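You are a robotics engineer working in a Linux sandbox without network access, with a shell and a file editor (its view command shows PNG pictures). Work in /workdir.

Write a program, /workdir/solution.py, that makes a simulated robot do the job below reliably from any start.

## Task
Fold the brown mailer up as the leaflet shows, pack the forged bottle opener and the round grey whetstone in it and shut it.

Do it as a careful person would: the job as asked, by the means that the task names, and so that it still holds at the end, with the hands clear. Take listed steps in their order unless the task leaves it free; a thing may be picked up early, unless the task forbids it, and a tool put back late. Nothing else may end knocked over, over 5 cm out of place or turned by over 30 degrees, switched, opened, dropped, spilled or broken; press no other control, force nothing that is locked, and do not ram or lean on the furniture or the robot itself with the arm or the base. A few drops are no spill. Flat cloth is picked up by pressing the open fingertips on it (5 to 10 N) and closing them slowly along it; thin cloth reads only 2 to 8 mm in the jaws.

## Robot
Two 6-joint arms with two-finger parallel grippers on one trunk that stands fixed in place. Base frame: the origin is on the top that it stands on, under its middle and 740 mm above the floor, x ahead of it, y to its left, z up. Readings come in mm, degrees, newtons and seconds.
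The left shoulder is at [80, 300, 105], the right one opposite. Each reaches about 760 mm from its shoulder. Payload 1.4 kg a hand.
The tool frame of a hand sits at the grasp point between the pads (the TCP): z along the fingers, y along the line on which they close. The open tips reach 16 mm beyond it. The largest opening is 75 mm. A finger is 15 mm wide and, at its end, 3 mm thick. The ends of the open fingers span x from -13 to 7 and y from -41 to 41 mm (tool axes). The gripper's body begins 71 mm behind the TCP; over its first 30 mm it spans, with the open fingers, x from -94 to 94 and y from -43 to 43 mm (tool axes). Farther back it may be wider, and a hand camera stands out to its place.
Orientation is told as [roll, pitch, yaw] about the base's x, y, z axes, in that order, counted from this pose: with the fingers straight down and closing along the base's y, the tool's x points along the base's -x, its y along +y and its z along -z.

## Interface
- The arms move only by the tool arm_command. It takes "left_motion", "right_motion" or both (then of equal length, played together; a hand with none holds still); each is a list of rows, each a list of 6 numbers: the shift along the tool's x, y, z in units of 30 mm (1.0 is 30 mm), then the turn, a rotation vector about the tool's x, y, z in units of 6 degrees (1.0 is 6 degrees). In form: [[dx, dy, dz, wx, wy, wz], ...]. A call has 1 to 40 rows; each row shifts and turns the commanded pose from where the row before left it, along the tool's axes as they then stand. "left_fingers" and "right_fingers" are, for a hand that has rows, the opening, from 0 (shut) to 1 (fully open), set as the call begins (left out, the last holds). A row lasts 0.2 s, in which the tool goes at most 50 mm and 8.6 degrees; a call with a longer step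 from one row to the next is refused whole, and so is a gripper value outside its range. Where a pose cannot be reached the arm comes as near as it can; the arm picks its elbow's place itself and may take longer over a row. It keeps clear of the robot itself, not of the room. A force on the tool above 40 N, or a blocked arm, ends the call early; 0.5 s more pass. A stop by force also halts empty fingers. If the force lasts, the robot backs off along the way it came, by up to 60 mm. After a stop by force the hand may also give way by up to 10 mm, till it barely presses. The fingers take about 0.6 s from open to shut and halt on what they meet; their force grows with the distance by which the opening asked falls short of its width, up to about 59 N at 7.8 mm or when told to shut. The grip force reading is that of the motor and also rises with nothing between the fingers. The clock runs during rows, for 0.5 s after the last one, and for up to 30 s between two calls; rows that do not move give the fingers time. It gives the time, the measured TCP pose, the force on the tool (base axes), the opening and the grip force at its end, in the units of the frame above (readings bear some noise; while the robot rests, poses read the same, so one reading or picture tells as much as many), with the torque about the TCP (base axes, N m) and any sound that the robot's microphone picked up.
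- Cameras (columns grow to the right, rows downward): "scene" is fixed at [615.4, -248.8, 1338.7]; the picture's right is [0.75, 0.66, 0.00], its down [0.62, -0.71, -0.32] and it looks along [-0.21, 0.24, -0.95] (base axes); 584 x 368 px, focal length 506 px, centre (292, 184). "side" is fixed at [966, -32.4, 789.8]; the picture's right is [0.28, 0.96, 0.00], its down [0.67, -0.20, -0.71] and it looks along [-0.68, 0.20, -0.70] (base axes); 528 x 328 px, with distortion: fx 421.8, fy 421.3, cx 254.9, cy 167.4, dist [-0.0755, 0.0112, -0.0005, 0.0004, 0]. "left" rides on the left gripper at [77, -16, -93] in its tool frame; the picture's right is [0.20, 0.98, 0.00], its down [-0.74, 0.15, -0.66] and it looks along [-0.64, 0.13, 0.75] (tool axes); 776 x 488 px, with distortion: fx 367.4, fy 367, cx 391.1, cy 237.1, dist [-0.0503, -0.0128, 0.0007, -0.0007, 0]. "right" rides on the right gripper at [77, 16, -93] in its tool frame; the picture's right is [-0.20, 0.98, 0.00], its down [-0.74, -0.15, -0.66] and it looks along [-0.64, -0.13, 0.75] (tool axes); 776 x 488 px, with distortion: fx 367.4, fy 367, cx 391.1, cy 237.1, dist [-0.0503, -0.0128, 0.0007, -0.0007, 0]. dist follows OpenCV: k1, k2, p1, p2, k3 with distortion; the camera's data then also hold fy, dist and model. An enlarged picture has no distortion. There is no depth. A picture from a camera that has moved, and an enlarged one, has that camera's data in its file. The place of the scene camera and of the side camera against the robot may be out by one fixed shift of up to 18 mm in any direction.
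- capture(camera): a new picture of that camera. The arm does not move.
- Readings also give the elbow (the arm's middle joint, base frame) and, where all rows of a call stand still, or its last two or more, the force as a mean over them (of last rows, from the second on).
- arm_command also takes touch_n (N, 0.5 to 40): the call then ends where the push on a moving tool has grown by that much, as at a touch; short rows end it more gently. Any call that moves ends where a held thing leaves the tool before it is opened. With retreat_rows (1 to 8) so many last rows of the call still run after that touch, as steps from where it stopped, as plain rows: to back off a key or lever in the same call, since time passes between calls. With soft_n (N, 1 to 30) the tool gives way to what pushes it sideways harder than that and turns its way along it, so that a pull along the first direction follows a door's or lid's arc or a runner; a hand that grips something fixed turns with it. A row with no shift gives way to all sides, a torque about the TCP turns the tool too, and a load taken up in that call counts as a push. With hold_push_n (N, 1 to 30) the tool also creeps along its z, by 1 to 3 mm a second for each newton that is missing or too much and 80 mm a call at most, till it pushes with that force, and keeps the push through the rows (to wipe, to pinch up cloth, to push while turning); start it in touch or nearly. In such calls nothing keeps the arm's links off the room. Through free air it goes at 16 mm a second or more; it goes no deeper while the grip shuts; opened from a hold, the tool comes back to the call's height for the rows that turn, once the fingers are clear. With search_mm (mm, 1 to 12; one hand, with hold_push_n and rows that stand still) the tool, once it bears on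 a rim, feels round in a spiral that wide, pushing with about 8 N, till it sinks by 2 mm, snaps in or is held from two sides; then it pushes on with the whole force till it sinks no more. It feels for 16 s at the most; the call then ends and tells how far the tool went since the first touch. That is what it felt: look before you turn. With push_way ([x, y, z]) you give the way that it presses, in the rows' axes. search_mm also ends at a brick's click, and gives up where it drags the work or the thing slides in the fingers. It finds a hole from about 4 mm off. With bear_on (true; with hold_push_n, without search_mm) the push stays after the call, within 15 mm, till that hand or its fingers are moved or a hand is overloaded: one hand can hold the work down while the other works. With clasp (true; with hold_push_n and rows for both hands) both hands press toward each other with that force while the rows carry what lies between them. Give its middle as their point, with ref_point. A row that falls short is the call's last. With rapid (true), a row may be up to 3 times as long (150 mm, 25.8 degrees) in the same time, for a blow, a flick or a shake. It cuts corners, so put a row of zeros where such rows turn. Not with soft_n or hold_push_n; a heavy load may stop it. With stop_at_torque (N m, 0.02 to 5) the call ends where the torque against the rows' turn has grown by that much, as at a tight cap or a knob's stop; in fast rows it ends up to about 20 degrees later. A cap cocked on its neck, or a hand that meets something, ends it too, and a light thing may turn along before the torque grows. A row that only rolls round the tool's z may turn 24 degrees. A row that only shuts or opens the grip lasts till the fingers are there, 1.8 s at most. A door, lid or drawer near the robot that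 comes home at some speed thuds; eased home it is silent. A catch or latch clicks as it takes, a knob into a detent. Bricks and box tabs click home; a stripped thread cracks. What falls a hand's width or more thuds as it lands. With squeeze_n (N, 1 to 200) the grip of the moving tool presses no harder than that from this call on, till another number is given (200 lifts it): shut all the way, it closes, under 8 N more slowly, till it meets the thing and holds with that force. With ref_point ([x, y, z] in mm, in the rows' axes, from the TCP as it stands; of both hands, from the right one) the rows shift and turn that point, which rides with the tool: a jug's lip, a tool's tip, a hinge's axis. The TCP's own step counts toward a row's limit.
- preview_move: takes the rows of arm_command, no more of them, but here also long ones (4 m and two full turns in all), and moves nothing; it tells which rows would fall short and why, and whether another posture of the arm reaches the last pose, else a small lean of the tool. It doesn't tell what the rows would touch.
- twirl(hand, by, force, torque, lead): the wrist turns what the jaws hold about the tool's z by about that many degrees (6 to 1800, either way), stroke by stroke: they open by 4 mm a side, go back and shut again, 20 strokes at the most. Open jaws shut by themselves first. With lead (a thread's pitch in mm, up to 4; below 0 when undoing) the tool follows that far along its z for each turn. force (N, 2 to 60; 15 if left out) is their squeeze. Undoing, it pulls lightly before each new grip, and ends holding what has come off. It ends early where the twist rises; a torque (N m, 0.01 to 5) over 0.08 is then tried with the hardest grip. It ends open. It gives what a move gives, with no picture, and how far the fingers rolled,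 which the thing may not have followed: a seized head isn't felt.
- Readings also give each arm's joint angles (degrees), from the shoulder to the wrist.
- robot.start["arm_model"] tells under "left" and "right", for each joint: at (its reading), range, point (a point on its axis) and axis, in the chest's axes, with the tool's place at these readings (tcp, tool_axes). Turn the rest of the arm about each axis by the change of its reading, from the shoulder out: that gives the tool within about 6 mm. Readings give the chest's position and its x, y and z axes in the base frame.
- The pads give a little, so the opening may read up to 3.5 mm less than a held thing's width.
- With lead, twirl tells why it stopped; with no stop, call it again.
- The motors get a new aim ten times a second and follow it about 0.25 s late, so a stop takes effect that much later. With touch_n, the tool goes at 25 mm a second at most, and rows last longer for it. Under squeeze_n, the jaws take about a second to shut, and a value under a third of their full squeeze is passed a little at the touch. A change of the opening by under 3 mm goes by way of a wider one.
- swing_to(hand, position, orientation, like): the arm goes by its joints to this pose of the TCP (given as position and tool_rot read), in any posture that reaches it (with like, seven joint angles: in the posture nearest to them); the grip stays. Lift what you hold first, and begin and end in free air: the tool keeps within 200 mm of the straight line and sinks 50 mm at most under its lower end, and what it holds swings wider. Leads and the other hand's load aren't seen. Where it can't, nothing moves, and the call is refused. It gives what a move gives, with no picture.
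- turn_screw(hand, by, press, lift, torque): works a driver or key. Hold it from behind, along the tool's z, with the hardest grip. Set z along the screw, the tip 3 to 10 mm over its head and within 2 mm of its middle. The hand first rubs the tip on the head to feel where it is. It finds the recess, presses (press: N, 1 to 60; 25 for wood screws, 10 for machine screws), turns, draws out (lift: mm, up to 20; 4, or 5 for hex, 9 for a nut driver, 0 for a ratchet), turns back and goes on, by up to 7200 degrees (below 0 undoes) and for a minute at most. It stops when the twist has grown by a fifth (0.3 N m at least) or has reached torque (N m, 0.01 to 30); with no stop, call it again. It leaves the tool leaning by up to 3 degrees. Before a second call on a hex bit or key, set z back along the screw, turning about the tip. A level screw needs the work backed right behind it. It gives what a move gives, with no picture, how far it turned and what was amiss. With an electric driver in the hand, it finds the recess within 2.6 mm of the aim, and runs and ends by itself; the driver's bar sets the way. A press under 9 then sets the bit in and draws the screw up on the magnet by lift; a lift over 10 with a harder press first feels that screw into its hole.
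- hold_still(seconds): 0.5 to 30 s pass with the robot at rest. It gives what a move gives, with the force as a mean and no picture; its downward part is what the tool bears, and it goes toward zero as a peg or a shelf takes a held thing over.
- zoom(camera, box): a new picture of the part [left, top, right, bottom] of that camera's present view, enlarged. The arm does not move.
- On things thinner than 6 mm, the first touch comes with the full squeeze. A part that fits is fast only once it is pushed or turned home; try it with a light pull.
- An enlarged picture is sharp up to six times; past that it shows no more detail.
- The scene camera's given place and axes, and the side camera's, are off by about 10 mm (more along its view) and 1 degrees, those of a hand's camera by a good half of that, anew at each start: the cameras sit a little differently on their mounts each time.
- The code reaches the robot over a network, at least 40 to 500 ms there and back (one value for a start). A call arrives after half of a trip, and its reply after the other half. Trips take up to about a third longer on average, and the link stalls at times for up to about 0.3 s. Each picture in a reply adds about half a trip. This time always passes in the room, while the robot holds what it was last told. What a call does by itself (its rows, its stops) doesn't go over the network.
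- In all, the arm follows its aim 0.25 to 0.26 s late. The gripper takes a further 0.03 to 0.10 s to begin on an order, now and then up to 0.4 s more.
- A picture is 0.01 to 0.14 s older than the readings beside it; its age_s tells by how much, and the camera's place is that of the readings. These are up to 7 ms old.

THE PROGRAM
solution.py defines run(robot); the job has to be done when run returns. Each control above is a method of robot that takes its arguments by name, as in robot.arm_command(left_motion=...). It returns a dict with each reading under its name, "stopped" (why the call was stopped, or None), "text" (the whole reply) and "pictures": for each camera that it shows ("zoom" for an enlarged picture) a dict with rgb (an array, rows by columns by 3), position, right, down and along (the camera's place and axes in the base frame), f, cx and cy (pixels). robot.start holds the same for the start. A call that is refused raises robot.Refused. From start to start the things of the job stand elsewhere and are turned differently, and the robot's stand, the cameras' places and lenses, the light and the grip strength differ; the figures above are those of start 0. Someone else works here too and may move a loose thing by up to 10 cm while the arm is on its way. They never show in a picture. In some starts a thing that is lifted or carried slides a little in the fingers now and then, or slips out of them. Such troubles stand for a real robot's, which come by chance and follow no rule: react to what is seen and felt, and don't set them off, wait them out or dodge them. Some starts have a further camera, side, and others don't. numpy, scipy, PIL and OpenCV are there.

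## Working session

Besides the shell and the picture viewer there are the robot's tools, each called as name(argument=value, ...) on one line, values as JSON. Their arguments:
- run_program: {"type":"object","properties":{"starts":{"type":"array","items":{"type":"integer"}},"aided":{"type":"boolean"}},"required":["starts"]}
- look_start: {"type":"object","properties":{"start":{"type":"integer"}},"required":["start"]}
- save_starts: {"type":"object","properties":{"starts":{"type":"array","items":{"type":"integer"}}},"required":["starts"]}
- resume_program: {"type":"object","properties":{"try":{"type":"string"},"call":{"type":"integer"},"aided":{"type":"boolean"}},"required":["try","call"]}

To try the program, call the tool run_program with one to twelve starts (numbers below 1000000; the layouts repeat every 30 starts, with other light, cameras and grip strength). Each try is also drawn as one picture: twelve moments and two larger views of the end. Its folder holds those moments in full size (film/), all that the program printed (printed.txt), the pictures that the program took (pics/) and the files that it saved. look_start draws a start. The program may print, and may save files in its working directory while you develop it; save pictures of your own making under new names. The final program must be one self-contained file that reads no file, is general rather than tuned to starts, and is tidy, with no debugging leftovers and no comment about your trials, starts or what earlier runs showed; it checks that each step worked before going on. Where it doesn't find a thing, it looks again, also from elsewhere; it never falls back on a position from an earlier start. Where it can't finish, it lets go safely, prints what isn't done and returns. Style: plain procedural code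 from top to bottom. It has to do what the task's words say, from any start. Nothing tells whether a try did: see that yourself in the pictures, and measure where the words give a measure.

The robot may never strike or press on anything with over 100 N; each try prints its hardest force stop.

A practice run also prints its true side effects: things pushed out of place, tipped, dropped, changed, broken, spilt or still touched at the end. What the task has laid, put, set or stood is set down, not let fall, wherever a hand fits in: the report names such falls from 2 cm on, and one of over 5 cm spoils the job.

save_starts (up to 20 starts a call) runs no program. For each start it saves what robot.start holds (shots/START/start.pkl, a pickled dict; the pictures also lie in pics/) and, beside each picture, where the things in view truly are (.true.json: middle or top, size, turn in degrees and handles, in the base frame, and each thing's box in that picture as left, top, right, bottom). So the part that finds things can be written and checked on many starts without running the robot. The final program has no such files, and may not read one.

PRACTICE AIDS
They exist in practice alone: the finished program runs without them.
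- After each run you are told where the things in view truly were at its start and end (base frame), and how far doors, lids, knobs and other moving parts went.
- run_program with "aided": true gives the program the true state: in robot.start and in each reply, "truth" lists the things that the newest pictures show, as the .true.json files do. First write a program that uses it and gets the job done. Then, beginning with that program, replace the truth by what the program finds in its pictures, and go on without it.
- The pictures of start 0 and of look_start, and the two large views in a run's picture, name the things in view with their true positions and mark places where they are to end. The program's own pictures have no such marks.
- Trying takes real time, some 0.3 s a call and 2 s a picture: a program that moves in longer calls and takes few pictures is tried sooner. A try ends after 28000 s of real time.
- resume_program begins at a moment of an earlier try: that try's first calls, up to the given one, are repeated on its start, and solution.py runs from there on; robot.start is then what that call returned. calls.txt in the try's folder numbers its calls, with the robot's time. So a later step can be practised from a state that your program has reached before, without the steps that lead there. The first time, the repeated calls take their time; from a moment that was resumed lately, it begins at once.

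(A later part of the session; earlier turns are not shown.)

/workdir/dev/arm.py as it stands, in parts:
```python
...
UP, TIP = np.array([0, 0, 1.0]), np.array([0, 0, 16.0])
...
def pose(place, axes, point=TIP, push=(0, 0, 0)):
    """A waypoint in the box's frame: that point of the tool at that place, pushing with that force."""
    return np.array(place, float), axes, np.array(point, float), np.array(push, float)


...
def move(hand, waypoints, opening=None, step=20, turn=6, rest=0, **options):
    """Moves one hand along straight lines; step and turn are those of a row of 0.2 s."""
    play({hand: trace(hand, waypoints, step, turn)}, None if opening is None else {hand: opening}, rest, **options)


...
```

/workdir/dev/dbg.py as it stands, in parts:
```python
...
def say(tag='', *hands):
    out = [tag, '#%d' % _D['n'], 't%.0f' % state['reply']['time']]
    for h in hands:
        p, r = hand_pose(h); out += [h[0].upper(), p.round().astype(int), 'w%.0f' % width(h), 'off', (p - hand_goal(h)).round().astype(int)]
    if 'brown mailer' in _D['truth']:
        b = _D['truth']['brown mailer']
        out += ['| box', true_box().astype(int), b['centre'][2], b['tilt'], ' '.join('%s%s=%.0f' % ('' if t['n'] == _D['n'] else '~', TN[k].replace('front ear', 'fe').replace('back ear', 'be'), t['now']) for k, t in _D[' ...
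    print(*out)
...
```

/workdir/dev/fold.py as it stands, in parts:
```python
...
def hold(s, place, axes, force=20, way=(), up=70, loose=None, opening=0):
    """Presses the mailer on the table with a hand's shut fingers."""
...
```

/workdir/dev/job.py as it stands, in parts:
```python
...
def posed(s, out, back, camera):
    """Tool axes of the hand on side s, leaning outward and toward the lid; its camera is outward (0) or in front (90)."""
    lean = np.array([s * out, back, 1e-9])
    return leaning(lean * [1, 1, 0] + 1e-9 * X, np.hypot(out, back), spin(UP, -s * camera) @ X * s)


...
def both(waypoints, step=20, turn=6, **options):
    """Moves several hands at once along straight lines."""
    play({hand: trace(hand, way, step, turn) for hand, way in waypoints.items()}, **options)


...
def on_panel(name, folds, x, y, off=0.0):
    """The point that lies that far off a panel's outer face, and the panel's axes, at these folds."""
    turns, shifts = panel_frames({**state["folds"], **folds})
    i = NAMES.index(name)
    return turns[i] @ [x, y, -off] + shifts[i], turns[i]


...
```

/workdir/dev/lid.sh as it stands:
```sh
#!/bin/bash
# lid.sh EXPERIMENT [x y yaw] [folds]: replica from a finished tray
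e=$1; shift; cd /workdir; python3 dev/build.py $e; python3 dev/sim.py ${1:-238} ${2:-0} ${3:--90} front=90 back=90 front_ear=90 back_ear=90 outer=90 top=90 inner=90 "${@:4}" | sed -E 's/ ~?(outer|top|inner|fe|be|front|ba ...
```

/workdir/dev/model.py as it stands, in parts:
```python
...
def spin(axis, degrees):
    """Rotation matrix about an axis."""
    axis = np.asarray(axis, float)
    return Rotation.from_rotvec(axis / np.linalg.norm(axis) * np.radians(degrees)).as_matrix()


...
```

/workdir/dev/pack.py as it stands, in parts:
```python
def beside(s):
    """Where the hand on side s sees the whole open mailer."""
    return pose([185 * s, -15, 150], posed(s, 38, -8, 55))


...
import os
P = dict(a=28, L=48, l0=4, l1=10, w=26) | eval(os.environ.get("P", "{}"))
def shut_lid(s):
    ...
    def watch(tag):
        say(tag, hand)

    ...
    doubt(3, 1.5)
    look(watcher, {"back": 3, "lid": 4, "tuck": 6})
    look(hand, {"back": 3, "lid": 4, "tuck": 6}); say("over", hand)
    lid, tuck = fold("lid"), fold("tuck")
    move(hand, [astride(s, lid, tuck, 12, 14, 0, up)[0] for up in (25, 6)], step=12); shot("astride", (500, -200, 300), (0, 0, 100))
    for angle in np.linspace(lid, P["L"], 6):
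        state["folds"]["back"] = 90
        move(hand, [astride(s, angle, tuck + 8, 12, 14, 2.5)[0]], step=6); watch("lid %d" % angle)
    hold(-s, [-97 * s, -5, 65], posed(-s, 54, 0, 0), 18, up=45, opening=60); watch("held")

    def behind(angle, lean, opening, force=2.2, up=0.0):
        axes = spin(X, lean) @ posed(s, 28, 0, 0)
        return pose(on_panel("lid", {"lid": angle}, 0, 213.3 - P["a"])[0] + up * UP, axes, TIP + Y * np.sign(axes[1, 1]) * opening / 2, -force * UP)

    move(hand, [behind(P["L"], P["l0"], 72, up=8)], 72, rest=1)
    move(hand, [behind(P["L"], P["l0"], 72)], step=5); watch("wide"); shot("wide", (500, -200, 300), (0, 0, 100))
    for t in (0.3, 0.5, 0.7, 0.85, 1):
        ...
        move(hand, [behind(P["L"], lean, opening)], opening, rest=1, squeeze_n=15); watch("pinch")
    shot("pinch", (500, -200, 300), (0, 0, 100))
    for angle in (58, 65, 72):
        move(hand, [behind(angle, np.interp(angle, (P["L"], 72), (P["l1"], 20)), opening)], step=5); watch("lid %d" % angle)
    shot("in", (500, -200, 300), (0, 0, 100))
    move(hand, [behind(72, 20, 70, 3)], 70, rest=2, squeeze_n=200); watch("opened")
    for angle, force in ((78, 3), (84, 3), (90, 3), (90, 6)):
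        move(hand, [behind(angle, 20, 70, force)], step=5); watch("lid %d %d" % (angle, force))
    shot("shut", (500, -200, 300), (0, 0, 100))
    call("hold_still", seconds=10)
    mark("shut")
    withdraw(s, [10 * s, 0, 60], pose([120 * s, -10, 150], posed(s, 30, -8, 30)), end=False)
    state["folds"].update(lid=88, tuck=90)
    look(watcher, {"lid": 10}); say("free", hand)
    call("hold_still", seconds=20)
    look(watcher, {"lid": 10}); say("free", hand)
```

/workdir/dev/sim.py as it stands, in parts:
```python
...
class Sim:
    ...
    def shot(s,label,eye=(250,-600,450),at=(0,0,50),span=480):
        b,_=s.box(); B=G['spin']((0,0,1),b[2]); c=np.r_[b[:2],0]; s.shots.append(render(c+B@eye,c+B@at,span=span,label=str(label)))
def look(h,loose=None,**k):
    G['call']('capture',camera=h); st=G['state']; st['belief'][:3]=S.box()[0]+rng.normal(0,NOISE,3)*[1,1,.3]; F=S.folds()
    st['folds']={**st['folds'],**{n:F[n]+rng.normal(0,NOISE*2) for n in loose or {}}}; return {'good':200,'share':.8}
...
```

```bash
cd /workdir; python3 - <<'E'
s=open('dev/pack.py').read()
a=s.index('    hold(-s, [-97 * s'); b=s.index('    shot("shut", (500')
s=s[:a]+'''
    def backing(force=0.0, off=0.0):
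        return pose([5 * s, 59 + off, 42], posed(-s, 50, 8, 12), push=-force * Y)

    def behind(angle, lean, opening, force=2.2, up=0.0, pinch=0.0):
        axes = spin(X, lean) @ posed(s, 30, 0, 0)
        return pose(on_panel("lid", {"lid": angle}, 0, 213.3 - P["a"])[0] + up * UP, axes, TIP + Y * np.sign(axes[1, 1]) * opening / 2, pinch * Y - force * UP)

    move(watcher, [pose([-190 * s, 70, 110], posed(-s, 45, 0, 25)), pose([-90 * s, 85, 60], backing()[1]), backing(0, 14)], 0, step=25, turn=8)
    look(watcher, {"lid": 4})
    move(watcher, [backing()], step=5); say("backed", watcher)
    move(hand, [behind(P["L"], P["l0"], 72, up=8)], 72, rest=1)
    move(hand, [behind(P["L"], P["l0"], 72)], step=5); watch("wide"); shot("wide", (500, -200, 300), (0, 0, 100))
    for t in (0.3, 0.5, 0.7, 0.85, 1):
        opening, lean = 72 + t * (P["w"] - 72), P["l0"] + t * (P["l1"] - P["l0"])
        both({hand: [behind(P["L"], lean, opening, pinch=P["f"] * t)], watcher: [backing(P["f"] * t)]}, fingers={hand: opening}, rest=1, squeeze_n=15); watch("pinch")
    shot("pinch", (500, -200, 300), (0, 0, 100))
    for angle in (58, 65, 72):
        move(hand, [behind(angle, np.interp(angle, (P["L"], 72), (P["l1"], 20)), opening, pinch=P["f"])], step=5); watch("lid %d" % angle)
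    shot("in", (500, -200, 300), (0, 0, 100))
    both({hand: [behind(72, 20, 70, 3)], watcher: [backing(0, 3)]}, fingers={hand: 70}, rest=2, squeeze_n=200); watch("opened")
    move(watcher, [backing(0, 14), pose([-90 * s, 85, 60], backing()[1]), pose([-190 * s, 70, 110], posed(-s, 45, 0, 25)), beside(-s)], step=25, turn=8)
    for angle, force in ((78, 3), (84, 3), (90, 3), (90, 6)):
        move(hand, [behind(angle, 20, 70, force)], step=5); watch("lid %d %d" % (angle, force))
'''+s[b:]
s=s.replace("dict(a=28, L=48, l0=4, l1=10, w=26)","dict(a=32, L=48, l0=0, l1=20, w=28, f=1.5)")
open('dev/pack.py','w').write(s)
E
for P in "dict()" "dict(l0=8,w=25)"; do for mu in 0.55 1.2; do echo $P $mu; P=$P MU=$mu MT=.27 dev/lid.sh e28 215 0 -90 wing=92 tuck=69 | cut -c1-140 | tail -25 | sed 's/wing[-+]=.*//' | grep -E "SIM|Stuck|back|wide|pinch|lid 58|lid 72|opened|90 6|free"; done; done
```

```text
dict() 0.55
backed #14 t24 L [ 5 60 42] w0 off [0 1 0] | box [215   0 -89] 2 0 lid=50 tuck=73 
wide #16 t26 R [  2 -34 111] w72 off [2 0 3] | box [211   0 -90] 2 0 lid=45 tuck=72 
pinch #17 t29 R [ -1 -26 110] w59 off [-1  2  4] | box [208   4 -91] 2 0 lid=41 tuck=95 
pinch #18 t32 R [ -1 -28 104] w50 off [-1 -5  0] | box [209   4 -91] 2 0 lid=49 tuck=96 
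pinch #19 t34 R [  0 -26 102] w41 off [ 0 -8 -2] | box [210   3 -90] 2 0 lid=52 tuck=105 
pinch #20 t37 R [  0 -24 102] w35 off [ 0 -9 -2] | box [211   3 -90] 2 0 lid=53 tuck=115 
pinch #21 t40 R [  0 -19 103] w28 off [ 0 -8 -1] | box [211   3 -90] 2 0 lid=52 tuck=129 
lid 58 #22 t41 R [  0 -21  99] w29 off [ 0 -2  5] | box [211   3 -90] 2 0 lid=55 tuck=130 
lid 72 #24 t44 R [ -1 -28  84] w29 off [-1 -1  6] | box [211   3 -90] 2 0 lid=68 tuck=130 
opened #25 t47 R [  0 -42  73] w70 off [0 4 1] | box [201   2 -90] 2 0 lid=66 tuck=104 
lid 90 6 #30 t56 R [  1 -48  49] w70 off [ 1  2 -1] | box [200   2 -90] 2 0 lid=93 tuck=87 
free #33 t69 R [122   6 149] w70 off [ 0  0 -1] | box [200   2 -90] 2 0 ~lid=90 ~tuck=90 ~
free #35 t89 R [122   6 150] w70 off [0 1 0] | box [200   2 -90] 2 0 ~lid=82 ~tuck=97 ~
dict() 1.2
backed #14 t24 L [ 5 60 42] w0 off [0 1 0] | box [215   0 -89] 2 0 lid=50 tuck=71 
wide #16 t26 R [  1 -34 112] w72 off [1 0 4] | box [213   0 -90] 2 0 lid=45 tuck=68 
pinch #17 t29 R [ -6 -21 115] w60 off [-6  6 10] | box [208   7 -91] 2 0 lid=34 tuck=100 
   SIM HIT {'left rail/lid': 14.7}
pinch #18 t32 R [ -5 -19 111] w50 off [-5  4  7] | box [208   6 -90] 2 0 lid=37 tuck=110 
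pinch #19 t34 R [ -4 -19 107] w42 off [-4 -1  4] | box [208   6 -90] 2 0 lid=43 tuck=117 
pinch #20 t37 R [ -4 -17 106] w35 off [-4 -2  3] | box [208   5 -91] 2 0 lid=44 tuck=127 
pinch #21 t40 R [ -4 -13 106] w28 off [-4 -2  3] | box [207   5 -91] 2 0 lid=43 tuck=138 
lid 58 #22 t41 R [ -4 -16 103] w28 off [-4  3  9] | box [207   5 -91] 2 0 lid=47 tuck=138 
lid 72 #24 t44 R [ -5 -21  92] w29 off [-5  6 13] | box [208   5 -91] 2 0 lid=58 tuck=139 
opened #25 t47 R [ -3 -38  78] w70 off [-3  9  7] | box [202   5 -91] 2 0 lid=58 tuck=95 
lid 90 6 #30 t55 R [-10 -37  70] w71 off [-10  14  20] | box [204  10 -92] 2 0 lid=64 tuck=97 
free #33 t69 R [129   6 149] w70 off [ 0  0 -1] | box [204   9 -92] 2 0 ~lid=48 ~tuck=79 ~
free #35 t89 R [129   7 150] w70 off [0 1 0] | box [204   9 -92] 2 0 ~lid=45 ~tuck=77 ~
dict(l0=8,w=25) 0.55
pinch #17 t29 R [ -5 -15 112] w59 off [-5 12 10] | box [209   7 -91] 2 0 lid=30 tuck=100 
   SIM HIT {'left rail/lid': 5.1}
pinch #18 t32 R [ -7 -10 114] w49 off [-7 12 12] | box [199   9 -91] 2 0 lid=22 tuck=117 
pinch #19 t34 R [ -3  -9 109] w40 off [-3  8  6] | box [190   6 -90] 2 0 lid=20 tuck=135 
pinch #20 t37 R [ -1 -10 106] w32 off [-1  4  2] | box [186   5 -90] 2 0 lid=21 tuck=145 
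pinch #21 t40 R [  0  -7 104] w25 off [0 3 0] | box [185   3 -90] 2 0 lid=22 tuck=154 
lid 58 #22 t41 R [  0 -10 100] w25 off [0 8 5] | box [185   3 -90] 2 0 lid=28 tuck=155 
lid 72 #24 t44 R [ -1 -15  89] w26 off [-1 11 10] | box [185   3 -90] 2 0 lid=40 tuck=158 
   SIM HIT {'right rail/tuck': 3.6}
opened #25 t47 R [  2 -42  72] w70 off [2 5 1] | box [169   3 -89] 2 0 lid=36 tuck=98 
   SIM HIT {'right rail/tuck': 2.2}
   SIM HIT {'right rail/tuck': 6.8}
   SIM HIT {'right rail/tuck': 12.0}
   SIM HIT {'right rail/tuck': 13.5}
   SIM HIT {'right rail/tuck': 12.4}
lid 90 6 #30 t56 R [ -1 -35  68] w71 off [-1 15 19] | box [171   4 -89] 7 6 lid=47 tuck=99 
   SIM HIT {'right rail/tuck': 10.3}
free #33 t69 R [116  -1 149] w70 off [ 0  0 -1] | box [189  -4 -81] 2 0 ~lid=22 ~tuck=94 ~
free #35 t89 R [116  -1 150] w70 off [0 1 0] | box [189  -4 -81] 2 0 ~lid=25 ~tuck=89 ~
dict(l0=8,w=25) 1.2
backed #14 t24 L [ 5 60 42] w0 off [0 1 0] | box [215   0 -89] 2 0 lid=50 tuck=71 
wide #16 t27 R [  1 -33 105] w72 off [1 1 2] | box [214   1 -90] 2 0 lid=46 tuck=69 
   SIM HIT {'left rail/lid': 6.9}
pinch #17 t29 R [ -5 -15 112] w59 off [-5 12 10] | box [211   6 -91] 2 0 lid=32 tuck=100 
   SIM HIT {'left rail/lid': 4.8}
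pinch #18 t32 R [ -4  -9 114] w49 off [-4 13 12] | box [204   6 -90] 2 0 lid=24 tuck=118 
   SIM HIT {'left rail/lid': 5.0}
pinch #19 t34 R [ -4  -4 115] w40 off [-4 14 12] | box [200   5 -90] 2 0 lid=21 tuck=134 
   SIM HIT {'left rail/lid': 4.0}
pinch #20 t37 R [ -4  -6 112] w32 off [-4  8  8] | box [200   5 -90] 2 0 lid=28 tuck=142 
pinch #21 t40 R [ -3  -6 109] w25 off [-3  4  5] | box [201   5 -90] 2 0 lid=33 tuck=149 
lid 58 #22 t41 R [ -4 -10 105] w26 off [-4  8 10] | box [201   5 -90] 2 0 lid=39 tuck=149 
lid 72 #24 t44 R [ -7 -15  94] w26 off [-7 11 15] | box [203   7 -91] 2 0 lid=51 tuck=150 
opened #25 t47 R [ -5 -37  80] w70 off [-5 10  9] | box [198   6 -91] 2 0 lid=52 tuck=97 
lid 90 6 #30 t56 R [-17 -37  77] w70 off [-17  13  28] | box [197  17 -92] 2 0 lid=54 tuck=100 
free #33 t69 R [123   3 150] w70 off [0 0 0] | box [196   2 -87] 2 0 ~lid=27 ~tuck=88 ~
free #35 t89 R [123   3 150] w70 off [0 1 0] | box [196   2 -87] 2 0 ~lid=28 ~tuck=84 ~
```

```bash
cd /workdir; ls dev; cat dev/pack.py; cat dev/e28.py
```

```text
an.py
arm.py
build.py
clear.py
dbg.py
dry.py
e1.py
e10.py
e11.py
e12.py
e13.py
e14.py
e15.py
e16.py
e17.py
e18.py
e19.py
e2.py
e20.py
e21.py
e22.py
e23.py
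e24.py
e25.py
e26.py
e27.py
e28.py
e3.py
e4.py
e5.py
e6.py
e7.py
e8.py
e9.py
find.py
fit.py
fit_old.py
fold.py
ft.py
job.py
kin.py
last.sh
lib0.py
lid.sh
ll.sh
logs.sh
model.py
model_old.py
opt.py
pack.py
rep.py
see.py
selfc.py
selffit.py
sheet.py
sim.py
util.py
vt.py
where.py


def beside(s):
    """Where the hand on side s sees the whole open mailer."""
    return pose([185 * s, -15, 150], posed(s, 38, -8, 55))


def steady(s):
    """The hand on side s presses two fingertips on its side wall."""
    hold(s, [94 * s, -24, 65], posed(s, 54, 0, 0), 14, up=45, opening=32)


def crease_tuck(s):
    """Pinches the tuck and bends it forward, then sweeps it on toward the lid with a fingertip."""
    hand = HAND[s]

    def held(folds, away=0.0):
        place, panel = on_panel("tuck", folds, 45 * s, 233, -CARD / 2)
        axes = pointing(panel @ [-s, -1, 0], panel @ [s, -1, 0])
        return pose(place - away * axes[:, 2], axes)

    def behind(angle, off=3.0, push=0.0):
        *lean, lid = [np.interp(angle, (40, 70, 100, 130, 165), values) for values in ((35, 35, 38, 38, 34), (0, -5, -18, -25, -32), (20, 20, 15, 15, 15), (3, 16, 10, 0, -4))]
        place, panel = on_panel("tuck", {"lid": lid, "tuck": angle}, 35 * s, 254, off)
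        return pose(place, posed(s, *lean), push=push * panel[:, 2])

    move(hand, [pose([170 * s, -10, 170], posed(s, 45, -15, 20)), pose([125 * s, 5, 215], posed(s, 48, -15, 10))], 34, step=25, turn=8)
    doubt(2, 1)
    look(hand, {"back": 3, "lid": 3, "tuck": 3}); say("over", hand)
    move(hand, [held({}, 62), held({})], step=12); say("astride", hand); shot("astride", (500, -200, 300), (0, 0, 120))
    grip(hand, 0, 25)
    state["folds"]["back"] = 91
    move(hand, [held({"lid": 6, "tuck": a}) for a in range(0, 81, 16)], turn=5, rest=12); say("bent", hand); shot("bent", (500, -200, 300), (0, 0, 120))
    move(hand, [held({"lid": 3, "tuck": a}) for a in (60, 42)])
    grip(hand, 24)
    move(hand, [held({"lid": 3, "tuck": 42}, 65)], step=15)
    state["folds"].update(tuck=42, lid=0, back=88)
    move(hand, [behind(40, 45)], 0); 
    look(hand, {"back": 3, "lid": 4, "tuck": 8}); say("above", hand); shot("above", (500, -200, 300), (0, 0, 120))
    state["folds"]["back"] = 91
    move(hand, [behind(40, 14)] + [behind(a, 3, 1.2) for a in range(40, 101, 15)], step=10); say("100", hand); shot("100", (500, -200, 300), (0, 0, 120))
    for a in (115, 130):
        move(hand, [behind(a, 3, 2.5)], step=8); say("swept %d" % a, hand)
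    call("hold_still", seconds=5); say("dwelt", hand); shot("dwelt", (500, -200, 300), (0, 0, 120))
    move(hand, [behind(a, 4) for a in (115, 100, 80)] + [behind(60, 10), pose([125 * s, -10, 205], posed(s, 45, -10, 20))], step=14)
    state["folds"].update(tuck=68, back=88)
    look(hand, {"back": 3, "lid": 4, "tuck": 10}); say("tuck", hand)


def crease_wings():
    """Each hand pinches a wing of the lid. In turn, one holds the lid while the other bends its wing past square."""
    def held(s, angle, away=0.0, up=3.0):
        name = "wing" + TAG[s]
        place, panel = on_panel(name, {name: angle}, 120 * s, 173, -CARD / 2)
        axes = pointing(panel @ [-0.65 * s, -1, 0], panel @ X * s)
        return pose(place - away * axes[:, 2] + up * UP, axes)

    both({HAND[s]: [pose([190 * s, -5, 150], posed(s, 32, -8, 50))] for s in HAND}, step=25, turn=8, fingers=dict.fromkeys(SIDE, 40))
    doubt(3, 1.5)
    for s in HAND:
        look(HAND[s], {"back": 3, "lid": 4, "wing" + TAG[s]: 4})
    rest = {s: fold("wing" + TAG[s]) for s in HAND}
    both({HAND[s]: [held(s, rest[s], 55), held(s, rest[s], up=0)] for s in HAND}, step=14); say("astride", *SIDE); shot("astride", (500, -200, 300), (0, 0, 120))
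    both(dict.fromkeys(SIDE, []), fingers=dict.fromkeys(SIDE, 0), rest=2, squeeze_n=30); say("gripped", *SIDE)
    both({HAND[s]: [held(s, rest[s])] for s in HAND})
    for s in HAND:
        move(HAND[s], [held(s, a) for a in np.linspace(rest[s], 104, 8)], turn=6, rest=15); say("bent", *SIDE); shot("bent", (500, -200, 300), (0, 0, 120))
        move(HAND[s], [held(s, a) for a in (90, 70, 50, 40)])
    both({HAND[s]: [held(s, 50)] for s in HAND}, fingers=dict.fromkeys(SIDE, 26), rest=2, squeeze_n=200)
    both({HAND[s]: [held(s, 50, 50), pose([180 * s, -15, 150], posed(s, 38, -8, 55))] for s in HAND}, step=18)
    state["folds"].update({"wing+": 58, "wing-": 58})
    doubt(3, 1.5)
    for s in HAND:
        look(HAND[s], {"back": 3, "lid": 4, "wing" + TAG[s]: 8})
    say("wings")


def fold_wing(s):
    """Sweeps a creased wing nearly flat onto the lid, so that it stays square to it."""
    hand, name = HAND[s], "wing" + TAG[s]
    stance = [(55, 2, 48, 125, 6), (52, -16, 38, 125, 5), (45, -38, 18, 125, -1), (42, -48, 10, 125, -4), (42, -55, 5, 125, -6)]

    def behind(angle, off=3.0, push=0.0, shift=(0, 0, 0)):
        *lean, at, lid = [np.interp(angle, (40, 80, 120, 145, 165), values) for values in zip(*stance)]
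        place, panel = on_panel(name, {name: angle, "lid": lid}, s * at, 170, off)
        return pose(place + np.array(shift) * [s, 1, 1], posed(s, *lean), push=push * panel[:, 2])

    move(hand, [beside(s)], 0, step=25, turn=8)
    doubt(2, 1)
    look(hand, {"back": 2, "lid": 4, name: 4}); say("beside", hand)
    first = fold(name) - 10
    move(hand, [behind(first, 12, 0, (30, 0, 8)), behind(first, 12)], step=15); say("behind", hand)
    for a in (first, 65, 80, 100, 120, 135, 150, 162):
        move(hand, [behind(a, 3, 1 + a / 160)], step=10); say("swept %d" % a, hand)
    call("hold_still", seconds=8); say("dwelt", hand)
    move(hand, [behind(a, 4) for a in (150, 125, 100)] + [behind(80, 10), behind(75, 14, 0, (30, -5, 0))], step=14)
    move(hand, [beside(s)], step=25, turn=8)
    state["folds"][name] = 95
    look(hand, {"lid": 6, "wing+": 8, "wing-": 8}); say("wing", hand)


def astride(s, lid, tuck, on_lid, on_tuck, force=0.0, up=0.0):
    """The hand on side s with a fingertip on the lid and one on the tuck, that far from their crease; and its opening."""
    folds = {"lid": lid, "tuck": tuck}
    rear, front = on_panel("lid", folds, 0, 213.3 - on_lid)[0], on_panel("tuck", folds, 0, 213.3 + on_tuck)[0]
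    lean = np.clip(np.degrees(np.arctan2(*(rear - front)[:0:-1])), -8, 20)
    axes, opening = spin(X, lean) @ posed(s, 28, 0, 0), np.linalg.norm(rear - front)
    return pose(front + up * UP, axes, TIP - Y * np.sign(axes[1, 1]) * opening / 2, -force * UP), opening


import os
P = dict(a=32, L=48, l0=0, l1=20, w=28, f=1.5) | eval(os.environ.get("P", "{}"))
def shut_lid(s):
    """Presses the lid down by its crease, pinches the tuck in behind the front wall and pushes the lid home."""
    hand, watcher = HAND[s], HAND[-s]

    def watch(tag):
        say(tag, hand)

    both({hand: [pose([90 * s, 10, 205], posed(s, 36, -5, 0))], watcher: [beside(-s)]}, step=25, turn=8, fingers={hand: 22})
    doubt(3, 1.5)
    look(watcher, {"back": 3, "lid": 4, "tuck": 6})
    look(hand, {"back": 3, "lid": 4, "tuck": 6}); say("over", hand)
    lid, tuck = fold("lid"), fold("tuck")
    move(hand, [astride(s, lid, tuck, 12, 14, 0, up)[0] for up in (25, 6)], step=12); shot("astride", (500, -200, 300), (0, 0, 100))
    for angle in np.linspace(lid, P["L"], 6):
        state["folds"]["back"] = 90
        move(hand, [astride(s, angle, tuck + 8, 12, 14, 2.5)[0]], step=6); watch("lid %d" % angle)

    def backing(force=0.0, off=0.0):
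        return pose([5 * s, 59 + off, 42], posed(-s, 50, 8, 12), push=-force * Y)

    def behind(angle, lean, opening, force=2.2, up=0.0, pinch=0.0):
        axes = spin(X, lean) @ posed(s, 30, 0, 0)
        return pose(on_panel("lid", {"lid": angle}, 0, 213.3 - P["a"])[0] + up * UP, axes, TIP + Y * np.sign(axes[1, 1]) * opening / 2, pinch * Y - force * UP)

    move(watcher, [pose([-190 * s, 70, 110], posed(-s, 45, 0, 25)), pose([-90 * s, 85, 60], backing()[1]), backing(0, 14)], 0, step=25, turn=8)
    look(watcher, {"lid": 4})
    move(watcher, [backing()], step=5); say("backed", watcher)
    move(hand, [behind(P["L"], P["l0"], 72, up=8)], 72, rest=1)
    move(hand, [behind(P["L"], P["l0"], 72)], step=5); watch("wide"); shot("wide", (500, -200, 300), (0, 0, 100))
    for t in (0.3, 0.5, 0.7, 0.85, 1):
        opening, lean = 72 + t * (P["w"] - 72), P["l0"] + t * (P["l1"] - P["l0"])
        both({hand: [behind(P["L"], lean, opening, pinch=P["f"] * t)], watcher: [backing(P["f"] * t)]}, fingers={hand: opening}, rest=1, squeeze_n=15); watch("pinch")
    shot("pinch", (500, -200, 300), (0, 0, 100))
    for angle in (58, 65, 72):
        move(hand, [behind(angle, np.interp(angle, (P["L"], 72), (P["l1"], 20)), opening, pinch=P["f"])], step=5); watch("lid %d" % angle)
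    shot("in", (500, -200, 300), (0, 0, 100))
    both({hand: [behind(72, 20, 70, 3)], watcher: [backing(0, 3)]}, fingers={hand: 70}, rest=2, squeeze_n=200); watch("opened")
    move(watcher, [backing(0, 14), pose([-90 * s, 85, 60], backing()[1]), pose([-190 * s, 70, 110], posed(-s, 45, 0, 25)), beside(-s)], step=25, turn=8)
    for angle, force in ((78, 3), (84, 3), (90, 3), (90, 6)):
        move(hand, [behind(angle, 20, 70, force)], step=5); watch("lid %d %d" % (angle, force))
    shot("shut", (500, -200, 300), (0, 0, 100))
    call("hold_still", seconds=10)
    mark("shut")
    withdraw(s, [10 * s, 0, 60], pose([120 * s, -10, 150], posed(s, 30, -8, 30)), end=False)
    state["folds"].update(lid=88, tuck=90)
    look(watcher, {"lid": 10}); say("free", hand)
    call("hold_still", seconds=20)
    look(watcher, {"lid": 10}); say("free", hand)
def trial():
    if 'SIM' in globals():
        state['belief'][:3]=SIM.box()[0]; state['folds']=SIM.folds(); travel({HAND[s]:[porch(s)] for s in HAND})
    else:
        withdraw(-1,[-20,0,25],end=False)
    shut_lid(1)
```

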